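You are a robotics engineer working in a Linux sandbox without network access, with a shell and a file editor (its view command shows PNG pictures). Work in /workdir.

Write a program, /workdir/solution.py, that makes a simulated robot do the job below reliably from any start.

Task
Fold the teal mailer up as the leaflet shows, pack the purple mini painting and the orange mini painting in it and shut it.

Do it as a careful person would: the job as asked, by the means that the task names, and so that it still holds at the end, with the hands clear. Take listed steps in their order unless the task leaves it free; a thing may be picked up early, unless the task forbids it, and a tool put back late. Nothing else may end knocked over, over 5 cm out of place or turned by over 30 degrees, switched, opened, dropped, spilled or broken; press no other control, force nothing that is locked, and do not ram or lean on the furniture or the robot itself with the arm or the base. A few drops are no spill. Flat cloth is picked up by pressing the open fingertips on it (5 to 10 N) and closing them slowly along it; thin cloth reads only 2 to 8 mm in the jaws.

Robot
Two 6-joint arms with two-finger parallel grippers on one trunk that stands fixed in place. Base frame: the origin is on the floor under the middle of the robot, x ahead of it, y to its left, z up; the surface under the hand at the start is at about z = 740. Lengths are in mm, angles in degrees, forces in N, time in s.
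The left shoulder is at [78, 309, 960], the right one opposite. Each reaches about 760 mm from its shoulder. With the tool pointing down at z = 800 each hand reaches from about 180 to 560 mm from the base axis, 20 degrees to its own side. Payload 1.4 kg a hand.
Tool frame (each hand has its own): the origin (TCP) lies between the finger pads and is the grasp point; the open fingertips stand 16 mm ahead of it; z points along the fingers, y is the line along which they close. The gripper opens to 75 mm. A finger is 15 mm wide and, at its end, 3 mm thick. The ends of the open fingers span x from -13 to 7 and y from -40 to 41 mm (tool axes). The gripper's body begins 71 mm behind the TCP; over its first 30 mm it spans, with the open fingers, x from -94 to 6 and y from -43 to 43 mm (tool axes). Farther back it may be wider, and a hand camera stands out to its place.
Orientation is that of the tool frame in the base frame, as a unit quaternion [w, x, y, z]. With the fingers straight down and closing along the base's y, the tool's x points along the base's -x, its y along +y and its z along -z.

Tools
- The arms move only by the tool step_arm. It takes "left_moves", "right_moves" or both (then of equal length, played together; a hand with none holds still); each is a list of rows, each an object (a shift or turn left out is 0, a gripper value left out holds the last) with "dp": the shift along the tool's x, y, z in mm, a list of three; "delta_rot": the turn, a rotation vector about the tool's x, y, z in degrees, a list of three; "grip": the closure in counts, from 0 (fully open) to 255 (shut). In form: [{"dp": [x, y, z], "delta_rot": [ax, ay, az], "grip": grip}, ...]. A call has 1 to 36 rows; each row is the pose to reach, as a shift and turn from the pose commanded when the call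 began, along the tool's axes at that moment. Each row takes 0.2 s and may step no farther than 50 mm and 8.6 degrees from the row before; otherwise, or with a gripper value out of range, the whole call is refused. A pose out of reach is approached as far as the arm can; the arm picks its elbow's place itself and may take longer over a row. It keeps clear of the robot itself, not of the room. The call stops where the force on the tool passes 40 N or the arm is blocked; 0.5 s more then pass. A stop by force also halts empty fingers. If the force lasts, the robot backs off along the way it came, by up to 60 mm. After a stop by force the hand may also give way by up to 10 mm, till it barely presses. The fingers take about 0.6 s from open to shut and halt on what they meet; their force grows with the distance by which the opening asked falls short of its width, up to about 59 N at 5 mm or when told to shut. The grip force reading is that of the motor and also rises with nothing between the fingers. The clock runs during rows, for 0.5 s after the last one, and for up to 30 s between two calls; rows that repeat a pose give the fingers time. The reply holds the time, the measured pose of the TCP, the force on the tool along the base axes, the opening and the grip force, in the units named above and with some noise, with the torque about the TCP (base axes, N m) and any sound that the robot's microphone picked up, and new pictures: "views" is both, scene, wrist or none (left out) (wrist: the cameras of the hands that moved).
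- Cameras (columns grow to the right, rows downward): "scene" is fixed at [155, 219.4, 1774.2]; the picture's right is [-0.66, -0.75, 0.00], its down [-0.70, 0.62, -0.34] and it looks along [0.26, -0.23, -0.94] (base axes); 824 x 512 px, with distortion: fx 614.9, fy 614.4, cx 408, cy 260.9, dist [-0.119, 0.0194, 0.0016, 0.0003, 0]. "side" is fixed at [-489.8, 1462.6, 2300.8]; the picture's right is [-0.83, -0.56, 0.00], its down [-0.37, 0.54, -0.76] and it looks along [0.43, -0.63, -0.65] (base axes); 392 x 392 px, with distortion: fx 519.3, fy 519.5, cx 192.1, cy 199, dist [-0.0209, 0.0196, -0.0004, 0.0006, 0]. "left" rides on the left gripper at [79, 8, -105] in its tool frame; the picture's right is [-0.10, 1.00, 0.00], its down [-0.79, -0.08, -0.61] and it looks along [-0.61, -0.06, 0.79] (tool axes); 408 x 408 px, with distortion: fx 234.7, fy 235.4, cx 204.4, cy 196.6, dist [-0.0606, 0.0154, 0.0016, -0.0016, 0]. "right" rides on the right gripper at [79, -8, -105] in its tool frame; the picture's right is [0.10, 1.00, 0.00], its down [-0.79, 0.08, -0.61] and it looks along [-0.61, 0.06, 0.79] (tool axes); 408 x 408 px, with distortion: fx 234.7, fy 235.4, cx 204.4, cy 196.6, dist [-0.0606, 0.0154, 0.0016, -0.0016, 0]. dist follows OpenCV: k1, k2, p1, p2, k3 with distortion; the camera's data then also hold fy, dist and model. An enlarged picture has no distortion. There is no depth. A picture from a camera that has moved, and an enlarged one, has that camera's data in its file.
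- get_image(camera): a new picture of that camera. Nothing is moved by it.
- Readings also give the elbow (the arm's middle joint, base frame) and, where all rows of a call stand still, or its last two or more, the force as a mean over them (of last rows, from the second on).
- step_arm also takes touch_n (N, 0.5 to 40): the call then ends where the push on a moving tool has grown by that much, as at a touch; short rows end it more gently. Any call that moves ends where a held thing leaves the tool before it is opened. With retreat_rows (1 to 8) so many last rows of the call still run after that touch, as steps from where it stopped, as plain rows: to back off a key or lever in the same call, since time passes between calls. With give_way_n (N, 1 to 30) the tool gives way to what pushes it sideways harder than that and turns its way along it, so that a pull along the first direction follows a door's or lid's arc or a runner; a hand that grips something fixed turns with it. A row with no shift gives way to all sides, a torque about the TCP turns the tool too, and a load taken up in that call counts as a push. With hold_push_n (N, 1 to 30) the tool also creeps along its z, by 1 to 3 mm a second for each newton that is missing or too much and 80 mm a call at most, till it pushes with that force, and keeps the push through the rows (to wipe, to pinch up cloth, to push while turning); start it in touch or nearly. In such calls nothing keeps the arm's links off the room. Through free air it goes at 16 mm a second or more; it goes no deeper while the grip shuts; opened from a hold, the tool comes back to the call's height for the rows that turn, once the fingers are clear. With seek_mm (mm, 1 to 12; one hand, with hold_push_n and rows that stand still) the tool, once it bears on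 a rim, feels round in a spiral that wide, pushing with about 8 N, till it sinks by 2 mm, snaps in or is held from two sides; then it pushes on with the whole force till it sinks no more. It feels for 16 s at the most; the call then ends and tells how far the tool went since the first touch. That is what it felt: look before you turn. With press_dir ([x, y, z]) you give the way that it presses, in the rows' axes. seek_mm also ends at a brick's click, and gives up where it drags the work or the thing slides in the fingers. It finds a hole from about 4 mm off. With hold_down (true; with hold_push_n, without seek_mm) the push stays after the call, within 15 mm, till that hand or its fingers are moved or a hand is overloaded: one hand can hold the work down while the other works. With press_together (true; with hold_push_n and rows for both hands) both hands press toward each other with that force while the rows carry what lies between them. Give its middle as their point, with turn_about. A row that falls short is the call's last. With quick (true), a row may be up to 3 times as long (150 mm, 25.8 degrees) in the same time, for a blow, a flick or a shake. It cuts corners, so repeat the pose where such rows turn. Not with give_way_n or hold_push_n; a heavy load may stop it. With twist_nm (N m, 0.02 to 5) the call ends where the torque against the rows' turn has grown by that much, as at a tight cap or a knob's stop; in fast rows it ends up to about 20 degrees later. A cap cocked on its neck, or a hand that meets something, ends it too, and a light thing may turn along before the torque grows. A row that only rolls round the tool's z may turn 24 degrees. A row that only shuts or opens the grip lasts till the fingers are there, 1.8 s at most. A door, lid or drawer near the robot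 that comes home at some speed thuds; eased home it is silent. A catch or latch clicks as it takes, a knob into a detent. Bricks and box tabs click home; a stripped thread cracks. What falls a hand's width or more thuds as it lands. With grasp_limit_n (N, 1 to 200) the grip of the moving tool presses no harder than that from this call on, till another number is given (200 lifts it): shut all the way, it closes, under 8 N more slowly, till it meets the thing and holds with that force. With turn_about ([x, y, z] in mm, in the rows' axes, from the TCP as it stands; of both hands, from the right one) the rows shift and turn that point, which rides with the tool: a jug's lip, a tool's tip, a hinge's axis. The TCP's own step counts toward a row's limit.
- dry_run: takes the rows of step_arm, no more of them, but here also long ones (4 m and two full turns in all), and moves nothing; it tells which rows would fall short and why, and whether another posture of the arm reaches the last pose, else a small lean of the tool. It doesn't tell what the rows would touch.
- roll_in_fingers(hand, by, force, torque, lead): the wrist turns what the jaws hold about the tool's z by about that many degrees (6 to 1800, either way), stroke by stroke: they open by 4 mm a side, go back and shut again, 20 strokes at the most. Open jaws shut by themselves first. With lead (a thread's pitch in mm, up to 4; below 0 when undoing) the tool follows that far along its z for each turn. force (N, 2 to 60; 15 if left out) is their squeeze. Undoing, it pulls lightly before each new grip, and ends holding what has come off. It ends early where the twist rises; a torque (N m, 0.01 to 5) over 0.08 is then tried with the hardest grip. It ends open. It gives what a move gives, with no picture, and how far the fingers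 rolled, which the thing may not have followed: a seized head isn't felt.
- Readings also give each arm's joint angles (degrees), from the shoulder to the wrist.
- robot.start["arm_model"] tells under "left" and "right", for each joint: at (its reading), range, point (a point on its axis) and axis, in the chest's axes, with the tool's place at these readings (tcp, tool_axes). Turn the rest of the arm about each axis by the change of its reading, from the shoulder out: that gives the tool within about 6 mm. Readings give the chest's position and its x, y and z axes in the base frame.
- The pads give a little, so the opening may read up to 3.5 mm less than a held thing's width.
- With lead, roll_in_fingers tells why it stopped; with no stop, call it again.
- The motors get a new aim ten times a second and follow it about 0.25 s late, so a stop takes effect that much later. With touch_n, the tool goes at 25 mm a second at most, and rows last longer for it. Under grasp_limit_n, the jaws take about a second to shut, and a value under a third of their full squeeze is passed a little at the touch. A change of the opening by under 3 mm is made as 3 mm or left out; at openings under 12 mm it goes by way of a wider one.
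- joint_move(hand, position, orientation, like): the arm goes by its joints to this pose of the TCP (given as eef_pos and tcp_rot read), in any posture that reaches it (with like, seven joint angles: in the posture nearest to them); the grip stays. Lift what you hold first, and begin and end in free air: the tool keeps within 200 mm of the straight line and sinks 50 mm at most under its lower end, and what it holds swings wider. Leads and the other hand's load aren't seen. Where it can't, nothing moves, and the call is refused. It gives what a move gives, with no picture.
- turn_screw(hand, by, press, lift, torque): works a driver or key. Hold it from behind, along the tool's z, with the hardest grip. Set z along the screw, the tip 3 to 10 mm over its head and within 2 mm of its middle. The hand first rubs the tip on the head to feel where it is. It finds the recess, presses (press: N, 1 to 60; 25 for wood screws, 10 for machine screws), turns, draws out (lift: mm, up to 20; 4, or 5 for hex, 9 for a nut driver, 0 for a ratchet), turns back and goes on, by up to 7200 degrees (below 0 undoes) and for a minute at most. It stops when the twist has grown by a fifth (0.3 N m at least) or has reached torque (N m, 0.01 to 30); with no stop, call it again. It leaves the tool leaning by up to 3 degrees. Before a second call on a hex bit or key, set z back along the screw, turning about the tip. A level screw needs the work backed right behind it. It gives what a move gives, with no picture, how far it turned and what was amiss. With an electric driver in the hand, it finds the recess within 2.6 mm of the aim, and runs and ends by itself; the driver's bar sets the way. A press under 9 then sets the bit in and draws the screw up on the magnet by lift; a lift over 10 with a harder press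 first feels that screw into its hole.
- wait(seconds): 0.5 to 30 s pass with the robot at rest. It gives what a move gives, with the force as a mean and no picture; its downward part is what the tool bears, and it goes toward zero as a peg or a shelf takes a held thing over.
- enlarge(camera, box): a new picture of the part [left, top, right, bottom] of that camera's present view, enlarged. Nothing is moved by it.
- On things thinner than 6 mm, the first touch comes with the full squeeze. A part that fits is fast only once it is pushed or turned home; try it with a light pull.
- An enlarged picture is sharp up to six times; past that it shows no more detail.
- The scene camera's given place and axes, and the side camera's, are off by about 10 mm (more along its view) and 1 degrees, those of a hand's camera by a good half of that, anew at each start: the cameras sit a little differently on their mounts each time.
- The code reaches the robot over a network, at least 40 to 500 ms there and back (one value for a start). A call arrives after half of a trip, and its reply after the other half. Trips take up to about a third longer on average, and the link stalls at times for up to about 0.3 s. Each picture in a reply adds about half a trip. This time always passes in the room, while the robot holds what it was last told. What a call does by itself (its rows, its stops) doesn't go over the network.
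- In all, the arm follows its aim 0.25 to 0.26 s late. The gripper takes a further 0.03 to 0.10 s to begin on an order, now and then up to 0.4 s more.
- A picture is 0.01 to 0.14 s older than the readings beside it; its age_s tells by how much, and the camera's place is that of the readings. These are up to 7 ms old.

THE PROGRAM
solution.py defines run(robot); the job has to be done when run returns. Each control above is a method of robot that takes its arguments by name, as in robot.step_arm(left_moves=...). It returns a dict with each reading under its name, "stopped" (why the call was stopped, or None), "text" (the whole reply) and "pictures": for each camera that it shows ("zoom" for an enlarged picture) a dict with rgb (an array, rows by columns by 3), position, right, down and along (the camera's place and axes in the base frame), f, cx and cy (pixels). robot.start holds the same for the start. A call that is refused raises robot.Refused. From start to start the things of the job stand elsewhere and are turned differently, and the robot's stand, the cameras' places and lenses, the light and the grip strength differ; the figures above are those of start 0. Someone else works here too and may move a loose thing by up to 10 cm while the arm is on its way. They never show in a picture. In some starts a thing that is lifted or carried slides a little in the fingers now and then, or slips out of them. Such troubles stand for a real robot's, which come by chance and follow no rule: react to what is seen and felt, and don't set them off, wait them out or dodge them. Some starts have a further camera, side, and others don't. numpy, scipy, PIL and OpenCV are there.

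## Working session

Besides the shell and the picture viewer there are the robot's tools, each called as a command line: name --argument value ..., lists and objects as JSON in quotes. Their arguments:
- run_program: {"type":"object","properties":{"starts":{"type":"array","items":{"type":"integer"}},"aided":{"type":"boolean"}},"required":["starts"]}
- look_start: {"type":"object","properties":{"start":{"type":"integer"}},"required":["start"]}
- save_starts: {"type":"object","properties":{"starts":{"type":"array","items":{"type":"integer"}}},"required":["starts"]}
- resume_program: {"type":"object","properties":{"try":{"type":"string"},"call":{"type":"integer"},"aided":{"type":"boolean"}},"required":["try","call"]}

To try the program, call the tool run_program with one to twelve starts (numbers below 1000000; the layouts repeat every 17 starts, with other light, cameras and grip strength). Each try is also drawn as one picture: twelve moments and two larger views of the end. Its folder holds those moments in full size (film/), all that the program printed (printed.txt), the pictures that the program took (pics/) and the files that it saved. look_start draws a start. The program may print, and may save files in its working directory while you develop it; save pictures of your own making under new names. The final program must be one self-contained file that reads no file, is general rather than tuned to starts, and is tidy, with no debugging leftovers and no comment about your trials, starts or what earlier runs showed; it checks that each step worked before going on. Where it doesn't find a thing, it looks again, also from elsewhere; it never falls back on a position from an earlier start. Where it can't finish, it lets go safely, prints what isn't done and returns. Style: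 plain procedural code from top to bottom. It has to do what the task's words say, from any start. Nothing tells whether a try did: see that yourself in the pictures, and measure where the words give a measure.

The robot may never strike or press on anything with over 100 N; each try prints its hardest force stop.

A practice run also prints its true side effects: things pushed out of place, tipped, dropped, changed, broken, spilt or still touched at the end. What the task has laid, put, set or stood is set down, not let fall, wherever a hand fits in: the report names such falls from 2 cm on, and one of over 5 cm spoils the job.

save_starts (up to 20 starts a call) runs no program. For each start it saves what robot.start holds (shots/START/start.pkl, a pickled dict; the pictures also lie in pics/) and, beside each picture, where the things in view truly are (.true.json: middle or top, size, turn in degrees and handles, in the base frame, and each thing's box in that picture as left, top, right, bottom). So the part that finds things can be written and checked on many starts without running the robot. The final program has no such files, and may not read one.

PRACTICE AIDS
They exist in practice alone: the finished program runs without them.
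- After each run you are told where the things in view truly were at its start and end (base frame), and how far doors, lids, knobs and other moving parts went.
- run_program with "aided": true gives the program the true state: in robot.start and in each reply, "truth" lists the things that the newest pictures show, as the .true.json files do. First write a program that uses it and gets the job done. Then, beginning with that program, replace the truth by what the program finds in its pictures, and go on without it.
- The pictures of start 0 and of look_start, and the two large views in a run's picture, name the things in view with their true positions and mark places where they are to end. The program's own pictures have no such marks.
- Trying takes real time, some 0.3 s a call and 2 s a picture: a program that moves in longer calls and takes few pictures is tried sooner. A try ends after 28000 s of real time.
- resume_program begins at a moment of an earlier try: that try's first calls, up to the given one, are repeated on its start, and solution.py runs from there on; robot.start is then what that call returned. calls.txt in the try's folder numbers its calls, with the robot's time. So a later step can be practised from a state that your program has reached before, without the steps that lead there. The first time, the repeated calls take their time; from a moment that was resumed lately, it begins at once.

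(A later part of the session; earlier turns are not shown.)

resume_program --try "095_start26" --call 581 --aided true

```text
start 26: the program ran to its end; ended at 1325 s after 61 calls; force stops 0; side effects: none; picture: runs/097_start26/film.png
truly, at the start (base frame, mm): teal mailer middle [358.0, 193.0, 741.0], turned -69.0 degrees; purple mini painting middle [413.0, -178.0, 749.0], turned -68.0 degrees; teal mailer inside top [362.0, 195.0, 743.0], turned -69.0 degrees; orange mini painting middle [555.0, -48.0, 749.0], turned -26.0 degrees; teal mailer left outer wall middle [316.0, 305.0, 741.0], turned to -0.0 degrees (shut 90.0, open 0.0); teal mailer front wall middle [276.0, 162.0, 741.0], turned to 0.0 degrees (shut 90.0, open 0.0); teal mailer left front ear middle [238.0, 265.0, 741.0], turned to -0.0 degrees (shut 90.0, open 0.0); teal mailer left wall top middle [304.0, 338.0, 741.0], turned to 0.0 degrees (shut 90.0, open 0.0); teal mailer back wall middle [441.0, 224.0, 741.0], turned to -0.0 degrees (shut 90.0, open 0.0); teal mailer left back ear middle [401.0, 327.0, 741.0], turned to 0.0 degrees (shut 90.0, open 0.0); teal mailer left inner wall middle [292.0, 370.0, 741.0], turned to 0.0 degrees (shut 90.0, open 0.0); teal mailer right outer wall middle [401.0, 81.0, 741.0], turned to -0.0 degrees (shut 90.0, open 0.0); teal mailer right front ear middle [316.0, 60.0, 741.0], turned to -0.0 degrees (shut 90.0, open 0.0); teal mailer right back ear middle [478.0, 121.0, 741.0], turned to 0.0 degrees (shut 90.0, open 0.0); teal mailer lid middle [522.0, 255.0, 741.0], turned to -0.0 degrees (shut 90.0, open 0.0); teal mailer left lid wing middle [486.0, 349.0, 741.0], turned to 0.0 degrees (shut 90.0, open 0.0)
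truly, at the end (base frame, mm): teal mailer middle [363.0, 16.0, 741.0], turned -91.0 degrees; purple mini painting middle [281.0, -337.0, 749.0], turned -1.0 degrees; teal mailer inside top [367.0, 16.0, 743.0], turned -91.0 degrees; orange mini painting middle [509.0, -336.0, 749.0], turned -1.0 degrees; teal mailer right wall top middle [361.0, -69.0, 804.0], turned to 93.5 degrees (shut 90.0, open 0.0); teal mailer right lid wing middle [414.0, -85.0, 860.0], turned to -0.2 degrees (shut 90.0, open 0.0); teal mailer left lid wing middle [417.0, 115.0, 860.0], turned to 1.0 degrees (shut 90.0, open 0.0); teal mailer right front ear middle [329.0, -69.0, 773.0], turned to 89.5 degrees (shut 90.0, open 0.0); teal mailer right inner wall middle [361.0, -65.0, 773.0], turned to 85.9 degrees (shut 90.0, open 0.0); teal mailer right outer wall middle [361.0, -73.0, 773.0], turned to 89.6 degrees (shut 90.0, open 0.0); teal mailer right back ear middle [392.0, -70.0, 771.0], turned to 89.5 degrees (shut 90.0, open 0.0); teal mailer lid middle [416.0, 15.0, 859.0], turned to 1.3 degrees (shut 90.0, open 0.0); teal mailer front wall middle [305.0, 17.0, 773.0], turned to 87.9 degrees (shut 90.0, open 0.0); teal mailer tuck flap middle [413.0, 15.0, 942.0], turned to -0.5 degrees (shut 90.0, open 0.0); teal mailer back wall middle [418.0, 15.0, 773.0], turned to 91.0 degrees (shut 90.0, open 0.0); teal mailer left back ear middle [395.0, 100.0, 771.0], turned to 90.4 degrees (shut 90.0, open 0.0)
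truly, parts that move: teal mailer left outer wall turns from 90 (shut) to 0 (open) degrees: -0 at the start, -0 to 0.4 on the way, 0.2 at the end; teal mailer front wall turns from 90 (shut) to 0 (open) degrees: 0 at the start, 0 to 87.9 on the way, 87.9 at the end; teal mailer left front ear turns from 90 (shut) to 0 (open) degrees: -0 at the start, -0 to 97.6 on the way, 97.6 at the end; teal mailer left wall top turns from 90 (shut) to 0 (open) degrees: 0 at the start, 0 to 0 on the way, 0 at the end; teal mailer back wall turns from 90 (shut) to 0 (open) degrees: -0 at the start, -0 to 91.1 on the way, 91 at the end; teal mailer left back ear turns from 90 (shut) to 0 (open) degrees: 0 at the start, 0 to 90.4 on the way, 90.4 at the end; teal mailer left inner wall turns from 90 (shut) to 0 (open) degrees: 0 at the start, 0 to 0.1 on the way, 0.1 at the end; teal mailer right outer wall turns from 90 (shut) to 0 (open) degrees: -0 at the start, -0 to 90.4 on the way, 89.6 at the end
  see [351.3  23.6 -89.4] {'front': 82, 'back': 81, 'right outer': 48}
  T1215 seen box [351.0, 16.0, 741.0] -90.0 0 BW=80 FW=81 LBE=90 LFE=98 RBE=84 RFE=88 RIW=64 ROW=50 RWTp=46
  see [366.2  22.1 -90.2] {'front': 82, 'back': 78}
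  T1234 seen box [366.0, 14.0, 741.0] -91.0 0 BW=78 FW=81 LBE=90 LFE=98 RBE=84 RFE=88 RIW=64 ROW=50 RWTp=46
   t1258 r [ 62.2 -11.3  89. ] e[ 4.1  3.7 -2.7] o50.0/0.2
  T1258 entered box [362.0, 14.0, 742.0] -91.0 0 BW=85 FW=81 LBE=90 LFE=98 RBE=89 RFE=89 RIW=64 ROW=89 RWTp=46
[164:F0.7 e6,2,-6][176:F0.5 e5,1,-4][188:F0.3 e4,0,-3][200:F0.0 e2,-1,-5][212:F0.3 e4,-0,-5][224:F0.0 e4,0,-3][236:F0.0 e3,0,-1][247:F0.0 e3,0,-0][259:F0.0 e2,0,0]   t1273 r [69.  -9.6 24.6] e[1.8 0.5 0.4] o21.8/0.1
  T1273 rolled box [362.0, 15.0, 741.0] -91.0 0 BW=91 FW=81 LBE=90 LFE=98 RBE=90 RFE=89 RIW=99 ROW=89 RWTp=66
   t1279 r [89.5 -8.4 20.2] e[ 4.5 -0.4 -0.8] o9.2/22.5
  T1279 squeezed box [360.0, 12.0, 742.0] -91.0 0 BW=91 FW=82 LBE=90 LFE=98 RBE=90 RFE=90 RIW=111 ROW=90 RWTp=69
   t1282 r [85.6 -8.9 21.2] e[-2.7 -0.9  0.2] o14.8/37.2
  T1282 rocked box [362.0, 18.0, 742.0] -92.0 0 BW=91 FW=82 LBE=90 LFE=98 RBE=90 RFE=90 RIW=104 ROW=90 RWTp=76
   t1284 r [ 87.3 -10.   20. ] e[-3.4 -2.  -1. ] o21.0/36.1
  T1284 rocked box [362.0, 19.0, 741.0] -92.0 0 BW=91 FW=83 LBE=90 LFE=98 RBE=90 RFE=90 RIW=102 ROW=90 RWTp=78
  >> stopped in row 9 (right hand): the held thing left the tool; the commanded pose is now the measured one
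  >> heard: click, click
   t1295 r [85.1 -9.9 21.2] e[-3.1 -1.9  0.2] o15.0/36.3
  T1295 rocked box [362.0, 19.0, 742.0] -92.0 0 BW=91 FW=83 LBE=90 LFE=98 RBE=90 RFE=90 RIW=100 ROW=90 RWTp=80
   t1313 r [ 81.1 -21.3  65.7] e[-4.2 -1.6 -1.3] o0.0/43.5
  T1313 pressed 19 box [361.0, 16.0, 741.0] -91.0 0 BW=91 FW=88 LBE=90 LFE=98 RBE=90 RFE=90 RIW=86 ROW=90 RWTp=95
  T1324 rest box [363.0, 16.0, 741.0] -91.0 0 BW=91 FW=88 LBE=90 LFE=98 RBE=90 RFE=90 RIW=86 ROW=90 RWTp=94
```

```bash
cd /workdir/runs; sed -E 's/ (LBE|LFE|RBE|RFE|LIW|LOW|RIW|ROW|LWTp|RWTp)=[0-9]+//g' 088_start54/log.txt | awk '/===== packing the purple/{f=1} f' | cut -c1-260; cat /workdir/dev/src/70_lid.py
```

```text
===== packing the purple painting real 1351 cpu 55 
  see [ 376.7   20.6 -128.3] {}
  T1213 seen box [385.0, 13.0, 741.0] -131.0 0 BW=90 FW=89
  in_box (array([  12.8,   -4.6, -740. ]), np.float64(180.00946282306012), np.float64(2.79240840252661))
  T1249 packed box [385.0, 13.0, 741.0] -131.0 0 BW=90 FW=89
== ck s12 719 t1249
===== packing the orange painting real 1384 cpu 56 
  see [ 376.4   20.1 -128.6] {'lid': 0, 'flap': -2, 'right wing': 0, 'left wing': 1}
  T1251 seen box [385.0, 13.0, 741.0] -131.0 0 BW=90 FW=89
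  see [363.4  21.6 -91.1] {}
  T1271 seen box [372.0, 14.0, 741.0] -93.0 0 BW=90 FW=89
[8:F0.9 e2,-1,-1][22:F1.5 e2,4,-1][36:F1.7 e1,2,-1][50:F2.0 e1,1,-1][64:F2.1 e0,0,-0][78:F2.2 e0,0,-1][92:F2.4 e1,-1,1][106:F2.5 e1,1,2][120:F2.2 e0,2,4][134:F1.5 e0,3,4][148:F0.6 e1,4,4][162:F0.0 e2,3,3]   t1305 r [ 39.7  41.8 124.4] e[2.4 3.5 3.4] o0.0/46.1
  T1305 held box [369.0, 14.0, 742.0] -93.0 0 BW=90 FW=89 RLW=170
  T1309 rest box [369.0, 14.0, 742.0] -93.0 0 BW=90 FW=89 RLW=99
[14:F1.3 e2,3,-4][28:F2.4 e2,10,-1][28:F3.3 e2,9,-1][28:F4.2 e2,8,-1][42:F4.7 e2,9,-4][56:F5.4 e3,15,-3][56:F5.8 e4,10,-4][70:F5.4 e2,-3,-2][84:F4.4 e3,-4,-7][98:F3.3 e4,-2,-7][112:F3.0 e3,-2,-4]   t1329 r [ 27.7  12.2 157.8] e[ 2.7 -2.2 -4.2] o0.0/45.6
  T1329 held box [368.0, 15.0, 742.0] -93.0 0 BW=90 FW=89 RLW=99 TF=112
  T1332 rest box [368.0, 15.0, 741.0] -93.0 0 BW=90 FW=89 RLW=99 TF=65
  see [361.7  20.3 -91.1] {'lid': 2, 'flap': 64, 'right wing': 102, 'left wing': 0}
  T1346 seen box [369.0, 14.0, 741.0] -93.0 0 BW=90 FW=89 RLW=99 TF=65
[9:F0.8 e1,-1,-0][23:F1.1 e1,2,0][37:F1.5 e-1,4,-1][51:F1.9 e-2,2,-1][65:F1.9 e-0,-0,1][79:F1.4 e1,-3,0][93:F1.7 e-1,-1,0][107:F1.9 e-1,-0,1][121:F1.9 e-1,1,2][135:F1.9 e-2,2,2][149:F1.5 e-3,3,3][163:F0.6 e-3,4,3]   t1378 l [-39.9  42.9 124.2] e[-2.9  4.   3.2
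  T1378 held box [373.0, 13.0, 741.0] -93.0 0 BW=90 FW=90 LLW=152 L=-4 RLW=99 TF=64
  T1382 rest box [373.0, 13.0, 742.0] -93.0 0 BW=89 FW=90 LLW=88 L=-4 RLW=99 TF=64
  see [366.5  17.9 -91.7] {'lid': -1, 'flap': 65, 'right wing': 99, 'left wing': 91}
  T1393 seen box [374.0, 11.0, 741.0] -93.0 0 BW=89 FW=90 LLW=88 RLW=99 TF=64
== ck s13 807 t1393
===== folding the wings and the flap in real 1653 cpu 61 
  see [366.4  18.1 -91.8] {'lid': -1}
  T1395 seen box [374.0, 11.0, 741.0] -93.0 0 BW=89 FW=90 LLW=88 RLW=99 TF=64
   t1415 l [ -8.4  55.2 165.2] e[-0.4 -6.3  0.1] o35.1/0.2
  T1415 astride box [374.0, 11.0, 741.0] -93.0 0 BW=90 FW=90 LLW=88 L=5 RLW=99 TF=112
[8:F0.2 e-0,-8,-0][17:F0.0 e-0,-0,4][26:F0.4 e-0,4,8][26:F0.7 e-1,3,6][26:F0.9 e0,2,5][36:F1.2 e-0,2,6][36:F1.4 e0,1,5][45:F1.7 e0,-1,6][54:F1.4 e0,-6,-2]   t1425 l [ -7.6 -13.7 115.4] e[ 0.4 -5.9 -1.9] o37.1/1.5
  T1425 54 box [374.0, 11.0, 741.0] -93.0 0 BW=91 FW=90 LLW=88 L=55 RLW=99 TF=109
[60:F0.9 e1,-6,-2][66:F0.9 e-0,-5,-1]   t1428 l [ -8.3 -17.9  99.3] e[-0.3 -5.4 -1.3] o37.6/1.4
  T1428 66 box [374.0, 11.0, 741.0] -93.0 0 BW=91 FW=90 LLW=89 L=68 RLW=99 TF=108
[69:F1.5 e-1,2,4][76:F1.7 e-1,0,1][83:F2.6 e-0,2,5][83:F3.4 e-0,2,5]   t1432 l [ -8.2 -40.   86.2] e[-0.2  1.7  4.7] o54.2/1.2
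  T1432 83 box [374.0, 11.0, 741.0] -93.0 0 BW=91 FW=89 LLW=89 L=78 RLW=99 TF=99
  T1439 rest box [374.0, 11.0, 741.0] -93.0 0 BW=91 FW=89 LLW=89 L=78 RLW=99 TF=99
  see [365.1  18.2 -90.9] {'lid': 88}
  T1450 seen box [374.0, 11.0, 741.0] -93.0 0 BW=91 FW=89 LLW=89 L=78 RLW=99 TF=99
   t1462 r [ -5.7 -47.2  81.6] e[-5.7 -1.2 13.6] o0.0/45.7
  T1462 pressed box [376.0, 14.0, 741.0] -94.0 0 BW=91 FW=89 LLW=89 L=80 RLW=104 TF=98
  T1466 rest box [376.0, 13.0, 741.0] -94.0 0 BW=91 FW=89 LLW=89 L=80 RLW=107 TF=98
  see [366.8  20.7 -91.2] {'lid': 92}
  T1470 seen box [376.0, 13.0, 741.0] -94.0 0 BW=91 FW=89 LLW=89 L=80 RLW=107 TF=98
   t1482 r [  5.2 -51.8  61.5] e[ 5.2 -5.8 -6.5] o0.0/46.1
  T1482 pressed box [376.0, 13.0, 741.0] -93.0 0 BW=91 FW=89 LLW=89 L=91 RLW=133 TF=88
  T1486 rest box [376.0, 13.0, 741.0] -93.0 0 BW=91 FW=89 LLW=89 L=91 RLW=133 TF=88
== ck s14 871 t1486
===== shutting the lid real 1768 cpu 63 
the mailer is folded, packed and shut


# ---------------------------------------------------------------- packing

def packing_place():
    """Where the box stands with its lid alongside the right arm, clear of the wrist."""
    x = np.clip(S["table"]["near"] + 112, 375, 410)
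    return vec(x, 20, np.degrees(np.arctan2(320, x - 60)) - 174)


def over_box(x, y, z, width=SHUT, press=0.0):
    return way(at(x, y, z), tool_axes(-UP, along(0, -1, 0)), width, -press * UP)


def round_the_lid(width):
    """Waypoints from behind the lid, round its wing, to over the box."""
    return [over_box(*point, width) for point in ((270, 110, 50), (250, 20, 88), (230, -8, 88), (14, -3, 88))]


def in_box(colour, layer):
    """Whether the right camera, from over the box, sees a painting lie within the walls, on so many others."""
    seen = see_painting(photo("right"), colour, 2 * HALF + layer * PAINTING[2])
    print('  in_box', seen and (loc(vec(*seen[0][:2], 0)), seen[0][2] - S["place"][2], seen[1]))
    if not seen or seen[1] > 8:
        return False
    corners = CORNERS @ rot([0, 0, seen[0][2]]).T + vec(*seen[0][:2], TABLE) - at(0, 0, 0)
    return (abs(corners @ rot([0, 0, S["place"][2]]))[:, :2] < (86, 62)).all()


def pack(colour, layer):
    """Lay a painting in the box, on as many others as layer says; True if it is then seen to lie there."""
    rest = 2 * HALF + layer * PAINTING[2] + 5
    park("right")
    take_painting(colour, level=True)
    move({"right": [here("right", 20 * UP)]})
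    path = round_the_lid(SHUT)
    for leg in (route("right", here("right"), path[0])[1], path[1:3], path[3:]):
        if holds_painting():
            move({"right": leg}, step=24)
    if holds_painting():
        settle("right")
        move({"right": [over_box(14, -3, rest + 3), over_box(14, -3, rest, press=2)]}, step=7)
        open_up("right", 59)
        move({"right": [here("right", (88 - rest) * UP)]}, step=10)
    else:
        print("the %s painting slipped out of the fingers" % colour)
        travel("right", over_box(14, -3, 88, 59))
    packed = in_box(colour, layer)
    move({"right": [over_box(230, -8, 88, 59)]}, step=30)
    DBG('packed')
    return packed


# ---------------------------------------------------------------- the lid

def wing_pusher(hand):
    def pusher(angle, force=0.0):
        point, push = behind("right wing", {"back": 90, "right wing": angle}, 121, 176, force)
        return pose(hand, point, 10 - .425 * max(angle, 0), np.interp(angle, (0, 28), (64, 72)), -120, push=push)

    return pusher


def flap_pusher(angle, force=0.0):
    point, push = behind("flap", {"back": 90, "flap": angle}, 25, 272, force)
    slants = (np.interp(angle, (0, 25, 80), values) for values in ((9, 14, 15), (73, 68, 50), (-110, -120, -120)))
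    return pose("right", point, *slants, push=push)


def crease(hand, name, pusher, over, rest, most):
    """Bend a panel so far that it springs back to about where it belongs."""
    first = fold(name) - 14
    travel(hand, backed(pusher(first), 20))
    move({hand: [pusher(first)]}, step=12)
    sweep(hand, pusher, np.arange(over, first + 16, -14)[::-1], most)
    wait(4)
    DBG('held', hand)
    move({hand: [pusher(angle) for angle in range(over - 5, rest - 25, -10)]}, step=12)
    move({hand: [backed(here(hand), 60)]})
    S["folds"][name] = rest
    DBG('rest')


def astride(hand, lid, flap=119, spare=0, force=0.0, ahead=0):
    """One fingertip is on the lid and the other holds the flap in; ahead slides the first to the lid's edge."""
    lean = np.interp(lid, (0, 30, 55, 67, 90), (6, 22, 35, 40, 32))
    folds, jaw = {"back": 90, "lid": lid, "flap": flap}, vec(0, cos(lean), sin(lean))
    on_flap, (edge, normal) = behind("flap", folds, 8, 263.5, 1)[0], behind("lid", folds, 8, 219, 1)
    width = (edge - on_flap) @ normal / (jaw @ normal) + spare
    point = ahead * edge + (1 - ahead) * (on_flap + width * jaw)
    axes = tool_axes(-sided(hand, sin(20), -sin(lean) * cos(20), cos(lean) * cos(20)), SIDE[hand] * along(*jaw))
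    spring = np.interp(flap, (70, 119), (0, 1)) * np.interp(lid, (20, 54, 69), (2.2, .6, 0))
    push = force * normal + spring * vec(0, sin(lid), -cos(lid))
    return way(at(0, 0, 0) + sided(hand, *point), axes, width - 3, sided(hand, *push), vec(2, SIDE[hand] * width / 2, 16))


def shut_lid(hand):
    """Swing the lid down with its flap held in till the flap is behind the front wall."""
    holder = OTHER[hand]
    hold_down(holder, pose(holder, (86, 0, 68), 0, 30, -90, push=(0, 0, -15)))
    start, first = np.clip(fold("lid"), 0, 40), fold("flap") - 16
    travel(hand, backed(astride(hand, start, first, 24), 20))
    move({hand: [astride(hand, start, flap, 20) for flap in np.linspace(first, 118, 6)] + [astride(hand, start)]}, step=8)
    DBG('astride', hand)
    sweep(hand, lambda lid, force: astride(hand, lid, force=force), np.linspace(start + 8, 54, 6), most=6, slack=0)
    DBG('54', hand)
    sweep(hand, lambda lid, force: astride(hand, lid, force=force), (60, 66), most=6, slack=0)
    DBG('66', hand)
    sweep(hand, lambda lid, force: astride(hand, lid, force=force, ahead=1), (69, 76, 83), most=5, slack=0)
    DBG('83', hand)
    let_up(hand, 90)
    let_up(holder)
    S["folds"].update(lid=82, flap=92)
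    DBG('rest')


def press_lid(hand):
    """Press the lid home; True if it went level with the walls."""
    hold_down(hand, pose(hand, (0, -46, 68), 0, 25, -90, push=(0, 0, -12)))
    wait(2)
    DBG('pressed', hand)
    level = true_tip(hand)[2] < TABLE + 70
    let_up(hand)
    S["folds"].update(lid=90, flap=90)
    DBG('rest')
    return level
```

```bash
cd /workdir/dev; cat src/50_handle.py; cd ../runs; grep -h "in_box" 08[48]_*/log.txt | sed 's/np.float64//g; s/array//' | cut -c1-90 | awk '{printf "%s | ", $0} NR%2==0{print ""}' | tr -s ' '
```

```text
def find_painting(colour):
    """Look for a painting from more and more places till it is seen whole."""
    stands = [None, (340, -200, 0), (420, -120, 0), (300, -280, -20), (330, -60, 20), (440, -260, 0)]
    partly = []
    for stand in stands:
        if stand:
            travel("right", way((*stand[:2], 930), rot(stand[2] * UP) @ rot([0, -4, 0]) @ DOWN, OPEN))
        for name in ("right", "scene"):
            seen = see_painting(photo(name), colour)
            if seen and seen[1] < 5:
                return seen[0]
            partly += [seen] if seen else []
    if not partly:
        raise Trouble("the %s painting was not found" % colour)
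    return min(partly, key=lambda seen: seen[1])[0]


def painting_grasp(place, level=False):
    """The least slanted waypoint that takes a painting across its width, or None."""
    slants = [(0, 0)] if level else sorted(((a, b) for a in range(-15, 16, 5) for b in range(-35, 26, 5)),
                                           key=lambda slant: 3 * abs(slant[0]) + abs(slant[1]))
    for slant in slants:
        options = [way((place[0], place[1], TABLE + 5), rot(UP * (place[2] + flip)) @ DOWN @ rot([*slant, 0]), 68)
                   for flip in (0, 180)]
        best = max(options, key=lambda w: margin("right", w))
        if min(margin("right", raised(best, z)) for z in (0, 70)) > 3:
            return best
    return None


def draw_in(place):
    """Draw a painting that can't be gripped where it lies toward a handier spot, by a fingertip on its top."""
    top, onward = vec(*place[:2], TABLE + PAINTING[2]), unit(vec(310 - place[0], -270 - place[1], 0))
    slants = ((vec(1, -.2, 0), 42), (vec(60, -420, top[2]) - top, 25), (vec(60, -420, top[2]) - top, 50))
    press = first_fit("right", [way(top, tool_axes(leaning(toward, lean), np.cross(UP, toward)) @ rot(-90 * UP), SHUT, -3 * UP)
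                                for toward, lean in slants])
    hold_down("right", press)
    move({"right": [here("right", distance * onward, push=2 * onward - 3 * UP) for distance in (10, 60)]}, step=5)
    let_up("right")
    park("right")


def take_painting(colour, level=False):
    """Grip a painting where it lies. Returns its place and the grasp."""
    for _ in range(6):
        place = find_painting(colour)
        grasp = painting_grasp(place, level) or painting_grasp(place)
        if grasp is None:
            draw_in(place)
            continue
        travel("right", raised(grasp, 70))
        seen = see_painting(photo("right"), colour)
        if not seen or np.linalg.norm(seen[0][:2] - place[:2]) > 20:
            park("right")
            continue
        if seen[1] < 4:
            place = seen[0]
        grasp = painting_grasp(place, level) or painting_grasp(place) or grasp
        travel("right", raised(grasp, 40))
        move({"right": [raised(grasp, 24)]})
        settle("right")
        move({"right": [grasp]}, step=8)
        move({"right": [dict(grasp, width=SHUT)]}, dwell=4, grasp_limit_n=GRIP)
        if holds_painting():
            return place, grasp
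        move({"right": [dict(grasp, width=OPEN), raised(grasp, 70)]}, grasp_limit_n=200)
        park("right")
    raise Trouble("the %s painting could not be gripped" % colour)


def holds_painting():
    return abs(opening("right") - PAINTING[1] + 1) < 5 and S["reply"]["right_grip_force"] > GRIP / 4


def set_aside(colour):
    """Lay a painting by the table's right edge, clear of the folding and where it can be gripped upright."""
    aside = max(-335, S["table"]["right"] + 80)
    for _ in range(4):
        place = find_painting(colour)
        inmost = (CORNERS @ rot([0, 0, place[2]]).T)[:, 1].max() + place[1]
        if inmost < aside + 40 and painting_grasp(place, level=True):
            S[colour] = place
            return
        other = find_painting("orange" if colour == "purple" else "purple")
        place, grasp = take_painting(colour)
        spots = [vec(x, aside, TABLE + 5) for x in range(int(max(280, S["table"]["near"] + 70)), 521, 10)]
        spots.sort(key=lambda s: .01 * abs(s[0] - 520 * (colour == "orange")) - min(np.linalg.norm(s[:2] - other[:2]), 135))
        goal = first_fit("right", [dict(grasp, point=spot, axes=rot(UP * (turn + flip - place[2])) @ grasp["axes"], width=SHUT)
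                                   for spot in spots for turn in (0, 25, -25, 50, -50) for flip in (0, 180)])
        move({"right": [here("right", 24 * UP)]})
        move({"right": swing_path("right", here("right"), raised(goal, 24))}, step=20, turn=5)
        if holds_painting():
            move({"right": [dict(goal, push=-1.5 * UP)]}, step=6)
        move({"right": [here("right", width=70)]}, dwell=2, grasp_limit_n=200)
        move({"right": [here("right", 35 * UP)]})
        park("right")
    raise Trouble("the %s painting could not be set aside" % colour)


# ---------------------------------------------------------------- sliding the blank

# Pairs of inside corners of the blank's outline that two fingertips can steer it by.
CORNER_PAIRS = [((-144, -64), (144, 64)), ((-144, 64), (144, -64)), ((-100, 123), (144, -64)), ((100, 123), (-144, -64)),
                ((-100, 123), (100, 123))]


def on_blank(place, x, y):
    return vec(place[0], place[1], TABLE) + rot([0, 0, place[2]]) @ vec(x, y, 0)


def slide_path(start, goal, count=12):
    """Places from start to goal that keep the blank short of the table's far limit."""
    outline = np.vstack([panel[3] for panel in PANELS.values()])
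    first, last = on_blank(start, 0, 55), on_blank(goal, 0, 55)
    path = []
    for part in np.linspace(0, 1, count + 1):
        turn = start[2] + wrap(goal[2] - start[2]) * part
        x, y, _ = first + (last - first) * part - rot([0, 0, turn]) @ vec(0, 55, 0)
        farthest = x + (outline @ vec(cos(turn), -sin(turn))).max()
        path.append(vec(x - max(0, farthest - S["table"]["far"] + 10) * (0 < part < 1), y, turn))
    return path


def fingertip_tracks(hand, corner, path):
    """For several leans of a shut hand, waypoints that come down before a corner of the blank and follow it as far as they can."""
    mouth = corner + np.sign(corner) * ((10, 3) if corner[1] > 100 else (6, 6))
    points = [on_blank(path[0], *mouth)] + [on_blank(place, *corner) for place in path]
    for lean, bearing in ((15, None), (20, 70), (20, 110), (22, 25), (25, None), (35, None), (45, None)):
        track = []
        for before, point in zip(points[:1] + points, points):
            toward = (vec(60, 420 * SIDE[hand], 0) - point) * (1, 1, 0) if bearing is None else vec(cos(bearing), SIDE[hand] * sin(bearing), 0)
            axes = tool_axes(leaning(toward, lean), np.cross(UP, toward if bearing and bearing < 90 else -toward))
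            onward = (point - before) / (np.linalg.norm(point - before) + 1e-6)
            hard = way(point, axes, SHUT, 4 * onward - 2 * UP)
            if min(margin(hand, hard), margin(hand, raised(hard, 50))) < 3 or point[0] < S["table"]["near"] + 12:
                break
            track.append(dict(hard, push=1.6 * (onward - UP)))
        yield lean, track, [hand_balls(hand, waypoint, SHUT) for waypoint in track]


def plan_slide(path):
    """The two hands' tracks that take the blank farthest along a path, with the least lean."""
    best = 0, {}
    for pair in CORNER_PAIRS:
        for corners in (pair, pair[::-1]):
            options = [fingertip_tracks(hand, corner, path) for hand, corner in zip(SIDE, corners)]
            for left, right in itertools.product(*options):
                count = ([arm_gap(*balls) > 5 for balls in zip(left[2], right[2])] + [False]).index(False)
                score = count - max(left[0], right[0]) / 12 - (left[0] + right[0]) / 100
                if count > 2 and (score > best[0] or not best[1]):
                    best = score, {"left": left[1][:count], "right": right[1][:count]}
    if not best[1]:
        raise Trouble("no corners of the blank can be reached")
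    return best[1]


def steer(tracks):
    """Draw fingertips lightly over the table along their tracks, pulling as hard as friction asks."""
    pulls = {hand: np.zeros(3) for hand in tracks}
    stages = list(zip(*tracks.values()))
    for stage in stages + stages[-1:] * 3:
        move({hand: [dict(goal, push=goal["push"] + pulls[hand])] for hand, goal in zip(tracks, stage)}, step=8)
        lags = {hand: (goal["point"] - true_tip(hand)) * (1, 1, 0) for hand, goal in zip(tracks, stage)}
        print('   ', *[f"{h[0]} lag{lags[h][:2]} z{true_tip(h)[2]-TABLE:.1f} pull{np.linalg.norm(pulls[h]):.1f}" for h in tracks])
        if stage is stages[-1] and max(map(np.linalg.norm, lags.values())) < 3:
            return
        for hand, lag in lags.items():
            pulls[hand] += .1 * lag
            pulls[hand] *= min(1, 4 / (np.linalg.norm(pulls[hand]) + 1e-6))


def slide_blank(goal):
    """Steer the blank to a place with a fingertip of each hand in a corner of its outline."""
    for _ in range(9):
        park("left", "right")
        locate("right")
        print('  slide from', S['place'], 'to', goal)
        x, y, turn = S["place"] - goal
        if -15 < x < 9 and abs(y) < 22 and abs(wrap(turn)) < 5:
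            return
        path = slide_path(S["place"], goal)
        tracks = plan_slide(path)
        print('  plan', [(loc(t[0]['point']).round(), round(np.degrees(np.arccos(-t[0]['axes'][2,2]))), len(t)) for t in tracks.values()])
        for hand in SIDE:
            travel(hand, raised(tracks[hand][0], 50))
        locate("right")
        seen, S["place"] = S["place"], path[0]
        if np.linalg.norm(wrap(seen - path[0]) * (1, 1, 3)) > 15:
            S["place"] = seen
            continue
        for track in tracks.values():
            track[:2] = [carried(waypoint, seen) for waypoint in track[:2]]
        move({hand: [raised(tracks[hand][0], 8)] for hand in SIDE})
        settle(*SIDE)
        move({hand: [dict(tracks[hand][0], push=-3 * UP)] for hand in SIDE}, step=4)
        steer({hand: track[1:] for hand, track in tracks.items()})
        move({hand: [eased(hand), raised(eased(hand), 50)] for hand in SIDE}, step=12)
        S["place"] = path[len(tracks["left"]) - 2]
    raise Trouble("the blank could not be slid into place")


 in_box (([ 13.3, -4.5, -740. ]), (179.493753216811), (2.553743608641996)) | in_box (([ 11.8, -3.8, -740. ]), (180.24108707154844), (2.214088556181364)) | 
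 in_box (([ 12. , -3.9, -740. ]), (360.0443954001731), (2.505471185400946)) | in_box (([ 9.2, -4.4, -740. ]), (359.8900700096789), (2.2607813311302873)) | 
 in_box (([ 12.1, -3.1, -740. ]), (179.62504680190304), (1.8991988822909966)) | in_box (([ 11. , -3.7, -740. ]), (180.47016627821358), (2.492547056851831)) | 
 in_box (([ 11.9, -7.5, -740. ]), (181.38504050137192), (2.0083382069612874)) | in_box (([ 11.8, -3. , -740. ]), (180.73056086206566), (2.659190972646014)) | 
 in_box (([ 14.4, -5.4, -740. ]), (359.6965508919625), (2.9515072437265433)) | in_box (([ 13.6, -5.9, -740. ]), (179.47709022969872), (2.4650694588441437)) | 
 in_box (([ 12.3, -2.4, -740. ]), (179.66811619042542), (1.8370837664786754)) | in_box (([ 10.7, -5. , -740. ]), (180.7320753179963), (2.7092613455134518)) | 
 in_box (([ 13.7, -3.8, -740. ]), (180.11525925724393), (2.561167094680567)) | in_box (([ 13.1, -2.8, -740. ]), (180.26491561661192), (2.0881938773448274)) | 
 in_box (([ 12.1, -3.6, -740. ]), (180.35777642371784), (1.1784432508038332)) | in_box (([ 14.4, -3.3, -740. ]), (179.8874627607359), (1.305906598485344)) | 
 in_box (([ 16., -3., -740.]), (179.85216232831638), (2.5707895983100038)) | in_box (([ 13.4, -4.8, -740. ]), (179.70844015966787), (1.5786574112614726)) | 
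 in_box (([ 10.6, -7.3, -740. ]), (359.235737027318), (2.442286135086262)) | in_box (([ 12.4, -7. , -740. ]), (180.71468508942922), (2.487499185686536)) | 
 in_box (([ 10.2, -2.6, -740. ]), (179.96146738481988), (1.7501406378972095)) | in_box (([ 12.9, -5. , -740. ]), (180.9599545778496), (2.3691201104996353)) | 
 in_box (([ 13.6, -1.6, -740. ]), (179.72766058770588), (2.939990881710199)) | in_box (([ 9.4, -1.6, -740. ]), (179.80729030373996), (2.143527420228276)) | 
 in_box (([ 15. , -5.1, -740. ]), (180.15163129354966), (2.508898585918605)) | in_box (([ 12.8, -4.6, -740. ]), (180.00946282306012), (2.79240840252661)) | 
```

```bash
cd /workdir/runs; for s in 29 36; do echo "#### $s"; sed -E 's/\[[0-9]*:F[^]]*\]/./g' 088_start$s/log.txt | grep -B7 -A6 "^trying" | cut -c1-210; done; echo "### 41"; grep "=====\|== ck" 088_start41/log.txt | paste - - | awk '{print $3,$5}' | tr '\n' ' '; grep -h "leant\|LACK\|FORCE" 088_*/log.txt | sed -E 's/up to [0-9]+ N//' | sort | uniq -c
```

```text
#### 29
  T518 seen box [394.0, 49.0, 741.0] -66.0 0 BW=50 FW=13 RBE=16 RLW=-9
   t545 r [ 70.5 -53.3   2.7] e[-1.8  0.2 -0.3] o60.8/9.2
   t562 r [ 70.7 -53.    1.8] e[-1.6  0.5 -1.2] o58.0/8.2
  T562 pinch box [395.0, 50.0, 742.0] -66.0 0 BW=50 FW=46 RBE=16 RLW=-9
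  see [403.7  28.9 -68.7] {'front': 24, 'back': 48, 'right back ear': 18}
  T573 seen box [395.0, 50.0, 741.0] -66.0 0 BW=50 FW=23 RBE=16 RLW=-9
  >> right hand out of reach, approached as far as the arm can: row 2 (row 2: the arm would meet the robot's body; short by 4.0 mm and 0.0 degrees)
trying again, as a move was cut short: out of reach
  >> right hand out of reach, approached as far as the arm can: row 1 (row 1: the arm would meet the robot's body; short by 13.0 mm and 0.0 degrees)
while freeing the right hand, a move was cut short: out of reach
  see [406.1  28.9 -68.8] {'front': 25, 'back': 48, 'right back ear': 18}
  T617 seen box [398.0, 50.0, 741.0] -66.0 0 BW=49 FW=23 RBE=16 RLW=-9
   t646 r [  52.7 -104.3   10. ] e[-0.6  2.4  3. ] o74.8/0.0
  T646 in box [398.0, 50.0, 741.0] -66.0 0 BW=49 FW=23 RBE=16 RLW=-9
#### 36
    l lag[ 2.5 -2.2] z4.9 pull1.3 r lag[-1.1 -1.6] z1.7 pull1.1
    l lag[2.6 0.9] z5.1 pull1.4 r lag[-0.3 -0.9] z1.4 pull1.3
    l lag[0.5 3.3] z5.2 pull1.2 r lag[-0.6 -0.8] z1.7 pull1.4
    l lag[-0.5  1.3] z5.4 pull0.8 r lag[-1.1 -0.3] z1.8 pull1.5
  slide from [433.7  83.  -33.4] to [350.  20. -90.]
  plan [(array([-150.,   70.,    0.]), 15, 14), (array([150., -70.,   0.]), 15, 14)]
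  >> stopped in row 2 (left hand): the force on the tool passed its limit at 40 N (the readings are from after the stop); the commanded pose is now the measured one
trying again, as a move was cut short: stopped in row 2 (left hand): the force on the tool passed its limit at 40 N (the readings are from after the stop); the commanded pose is now the measured one
  slide from [429.9  82.7 -32.6] to [350.  20. -90.]
  plan [(array([-150.,   70.,    0.]), 15, 14), (array([150., -70.,   0.]), 15, 14)]
    l lag[ 6.4 -8.2] z1.8 pull0.0 r lag[ 4.8 -1.5] z-1.6 pull0.0
    l lag[  7.9 -10.5] z1.4 pull1.0 r lag[-2.8 -2.1] z-0.5 pull0.5
    l lag[11.4 -8.8] z1.4 pull2.4 r lag[-2.6 -1.1] z-0.5 pull0.4
    l lag[-36.2  13.1] z10.9 pull3.8 r lag[-1.9  0.8] z-0.4 pull0.5
### 41
s0 t86 s1 t113 s2 t144 s3 t271 s4 t560 s5 t832 s6 t922 s7 t1014 s8 t1112 s9 t1257 s10 t1359 s11 t1429 s12 t1519 s13 t1857 s14 t1939       5   >> the right forearm leant on something, 
      1   FORCE right 31 [-14.1 -13.   23.9] t453
```

```bash
cd /workdir/runs; sed -E 's/ (LBE|LFE|RBE|RFE|LIW|LOW|RIW|ROW|LWTp|RWTp)=[0-9]+//g;s/\[[0-9]*:F[^]]*\]/./g' 088_start41/log.txt | awk '/===== packing the orange/{f=1} /===== folding the wings/{f=0} f' | cut -c1-200;  sed -E 's/\[[0-9]*:F[^]]*\]/./g' 088_start41/log.txt | awk '/===== laying the blank/{f=1} /===== folding the front/{f=0} f' | grep "see \|seen\|=====" | cut -c1-200
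```

```text
===== packing the orange painting real 1607 cpu 54 
  see [ 377.6   27.6 -129.4] {'lid': -1, 'flap': 0, 'right wing': -2, 'left wing': 3}
  T1522 seen box [374.0, 28.0, 741.0] -130.0 0 BW=90 FW=89
  see [361.   21.1 -90.8] {}
  T1546 seen box [357.0, 22.0, 741.0] -91.0 0 BW=90 FW=89
.............   t1586 r [ 39.3  40.3 122.7] e[2.  2.  1.7] o0.0/46.3
  T1586 held box [354.0, 22.0, 742.0] -91.0 0 BW=90 FW=89 RLW=167
  T1591 rest box [354.0, 22.0, 742.0] -91.0 0 BW=90 FW=89 RLW=98
............   t1617 r [ 26.8  19.2 159.9] e[ 1.8  4.8 -2.1] o0.0/45.4
  T1617 held box [353.0, 23.0, 742.0] -91.0 0 BW=90 FW=89 RLW=98 TF=116
  T1621 rest box [353.0, 23.0, 742.0] -91.0 0 BW=90 FW=90 RLW=98 TF=67
  see [358.8  23.9 -91.7] {'lid': 1, 'flap': 64, 'right wing': 96, 'left wing': -3}
  T1637 seen box [353.0, 26.0, 741.0] -91.0 0 BW=90 FW=90 RLW=98 TF=67
............   t1674 l [-39.7  41.4 122.8] e[-2.7  2.5  1.8] o0.0/46.4
  T1674 held box [357.0, 24.0, 741.0] -92.0 0 BW=90 FW=90 LLW=153 L=-4 RLW=98 TF=67
  T1679 rest box [357.0, 24.0, 741.0] -92.0 0 BW=89 FW=90 LLW=89 L=-4 RLW=98 TF=67
  see [362.2  22.8 -93. ] {'lid': -1, 'flap': 65, 'right wing': 97, 'left wing': 63}
  T1692 seen box [357.0, 24.0, 741.0] -92.0 0 BW=89 FW=90 LLW=89 RLW=98 TF=67
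.......   t1722 l [-38.1  42.7 120.5] e[-1.1  3.7 -0.5] o0.0/41.9
  T1722 held box [361.0, 23.0, 741.0] -94.0 0 BW=89 FW=90 LLW=154 L=-4 RLW=98 TF=67
  T1727 rest box [361.0, 23.0, 742.0] -94.0 0 BW=89 FW=90 LLW=92 L=-4 RLW=98 TF=67
  see [369.   18.6 -94. ] {'lid': -1, 'flap': 66, 'right wing': 97, 'left wing': 67}
  T1740 seen box [364.0, 20.0, 741.0] -94.0 0 BW=89 FW=90 LLW=92 RLW=98 TF=67
.......   t1770 l [-36.8  40.  120.2] e[ 0.2  1.  -0.8] o0.0/41.4
  T1770 held box [368.0, 19.0, 741.0] -95.0 0 BW=89 FW=90 LLW=153 RLW=98 TF=67
  T1776 rest box [368.0, 19.0, 742.0] -95.0 0 BW=89 FW=90 LLW=92 RLW=98 TF=67
  see [373.9  16.  -95.1] {'lid': -1, 'flap': 66, 'right wing': 98, 'left wing': 67}
  T1789 seen box [369.0, 18.0, 741.0] -95.0 0 BW=89 FW=90 LLW=92 RLW=98 TF=67
  see [364.3  22.4 -90.6] {}
  T1809 seen box [361.0, 23.0, 741.0] -91.0 0 BW=89 FW=90 LLW=92 RLW=98 TF=67
.......   t1839 l [-39.9  41.9 121.4] e[-2.9  3.   0.4] o0.0/45.5
  T1839 held box [364.0, 23.0, 741.0] -91.0 0 BW=90 FW=90 LLW=150 RLW=98 TF=67
  T1844 rest box [364.0, 23.0, 742.0] -91.0 0 BW=89 FW=90 LLW=92 RLW=98 TF=67
  see [369.2  20.3 -91.4] {'lid': -2, 'flap': 68, 'right wing': 98, 'left wing': 97}
  T1857 seen box [366.0, 21.0, 741.0] -91.0 0 BW=89 FW=90 LLW=92 RLW=98 TF=67
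== ck s13 929 t1857
===== laying the blank out real 254 cpu 19 
  see [346.3  22.8 -93.8] {'back': -1, 'right back ear': 1}
  T276 seen box [343.0, 23.0, 742.0] -94.0 0 
  see [345.7  25.5 -93.5] {'back': -1, 'right back ear': 1}
  T327 seen box [344.0, 25.0, 742.0] -94.0 0 
  see [346.3  27.2 -93.4] {'back': -1, 'right back ear': 9}
  T386 seen box [344.0, 27.0, 742.0] -94.0 0 RBE=10
  see [347.1  29.  -92.8] {'back': -1, 'right back ear': 19}
  T446 seen box [345.0, 29.0, 742.0] -93.0 0 RBE=19
  see [347.8  41.2 -91.9] {'back': 24, 'right back ear': 25}
  T489 seen box [344.0, 42.0, 742.0] -92.0 0 BW=24 RBE=25
  see [346.9  41.6 -92.3] {'back': 50, 'right back ear': 25}
  T560 seen box [343.0, 43.0, 741.0] -93.0 0 BW=50 RBE=25 RLW=-6
===== lifting the back wall real 516 cpu 28 
  see [346.3  41.6 -92.3] {'front': -2, 'back': 50, 'right back ear': 25}
  T563 seen box [343.0, 43.0, 741.0] -93.0 0 BW=50 RBE=25 RLW=-6
  see [401.9  18.5 -66.3] {'front': -3, 'back': 49}
  T591 seen box [398.0, 20.0, 741.0] -67.0 0 BW=49 RBE=25 RLW=-6
  see [402.1  19.8 -66.1] {'front': 3, 'back': 48, 'right back ear': 27}
  T636 seen box [400.0, 21.0, 741.0] -67.0 0 BW=49 FW=5 RBE=25 RLW=-6
  see [403.7  20.7 -65.9] {'front': 10, 'back': 48, 'right back ear': 26}
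  T692 seen box [401.0, 22.0, 741.0] -66.0 0 BW=48 FW=11 RBE=25 RLW=-6
  see [405.   22.1 -65.8] {'front': 23, 'back': 47, 'right back ear': 26}
  T747 seen box [403.0, 23.0, 741.0] -66.0 0 BW=48 FW=22 RBE=25 RLW=-6
  see [406.1  21.6 -65.8] {'front': 83, 'back': 47, 'right back ear': 27}
  T832 seen box [403.0, 23.0, 741.0] -66.0 0 BW=48 FW=82 RBE=25 RLW=-5
```

```bash
cd /workdir/dev; cat lv.py; python3 lv.py 088_start41 1692
```

```text
"""lv.py run t : view the locate dump nearest to time t"""
from clr import *
import sys,pickle
def dumps(run): return [pickle.load(open(f,'rb')) for f in sorted(glob.glob(glob.glob('/workdir/runs/'+run)[0]+'/loc*.pkl'))]
def draw(d,place=None,folds=None,k=2):
    c=d['cam'];im=cv2.resize(np.ascontiguousarray(c['rgb'][...,::-1]),None,fx=k,fy=k,interpolation=cv2.INTER_CUBIC)
    for n,(R,t) in panel_frames(d['after'][0] if place is None else place,d['after'][1] if folds is None else folds).items():
        q=vec(*PANELS[n][3]);cv2.polylines(im,[np.int32(np.clip((project(c,np.c_[q,np.full(len(q),1.5)]@R.T+t)+.5)*k-.5,-3000,3000)*8)],True,(0,0,255),1,cv2.LINE_AA,3)
    return im
if __name__=='__main__':
    d=min(dumps(sys.argv[1]),key=lambda d:abs(d['t']-float(sys.argv[2])));print(d['t'],d['before'],d['after'],d['loose'])
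    cv2.imwrite('/tmp/v.png',draw(d))
    S['place']=d['after'][0];print(rot([0,0,-S['place'][2]])@(d['cam']['position']-at(0,0,0)))
1691.6 (array([359.,  24., -92.]), {'back': 90, 'right back ear': 84.0, 'front': 88, 'right front ear': 87.0, 'left back ear': 91.0, 'left front ear': 93.0, 'right outer': 90, 'right top': np.float64(90.0), 'right inner': np.float64(90.0), 'left outer': 90, 'left top': np.float64(90.0), 'left inner': np.float64(90.0), 'lid': 1.0, 'flap': 64.0, 'right wing': 96.0, 'left wing': 92}) (array([362.,  23., -93.]), {'back': 90, 'right back ear': 84.0, 'front': 88, 'right front ear': 87.0, 'left back ear': 91.0, 'left front ear': 93.0, 'right outer': 90, 'right top': np.float64(90.0), 'right inner': np.float64(90.0), 'left outer': 90, 'left top': np.float64(90.0), 'left inner': np.float64(90.0), 'lid': -1.0, 'flap': 65.0, 'right wing': 97.0, 'left wing': 63.0}) ('lid', 'flap', 'right wing', 'left wing')
[299. -36. 269.]
```

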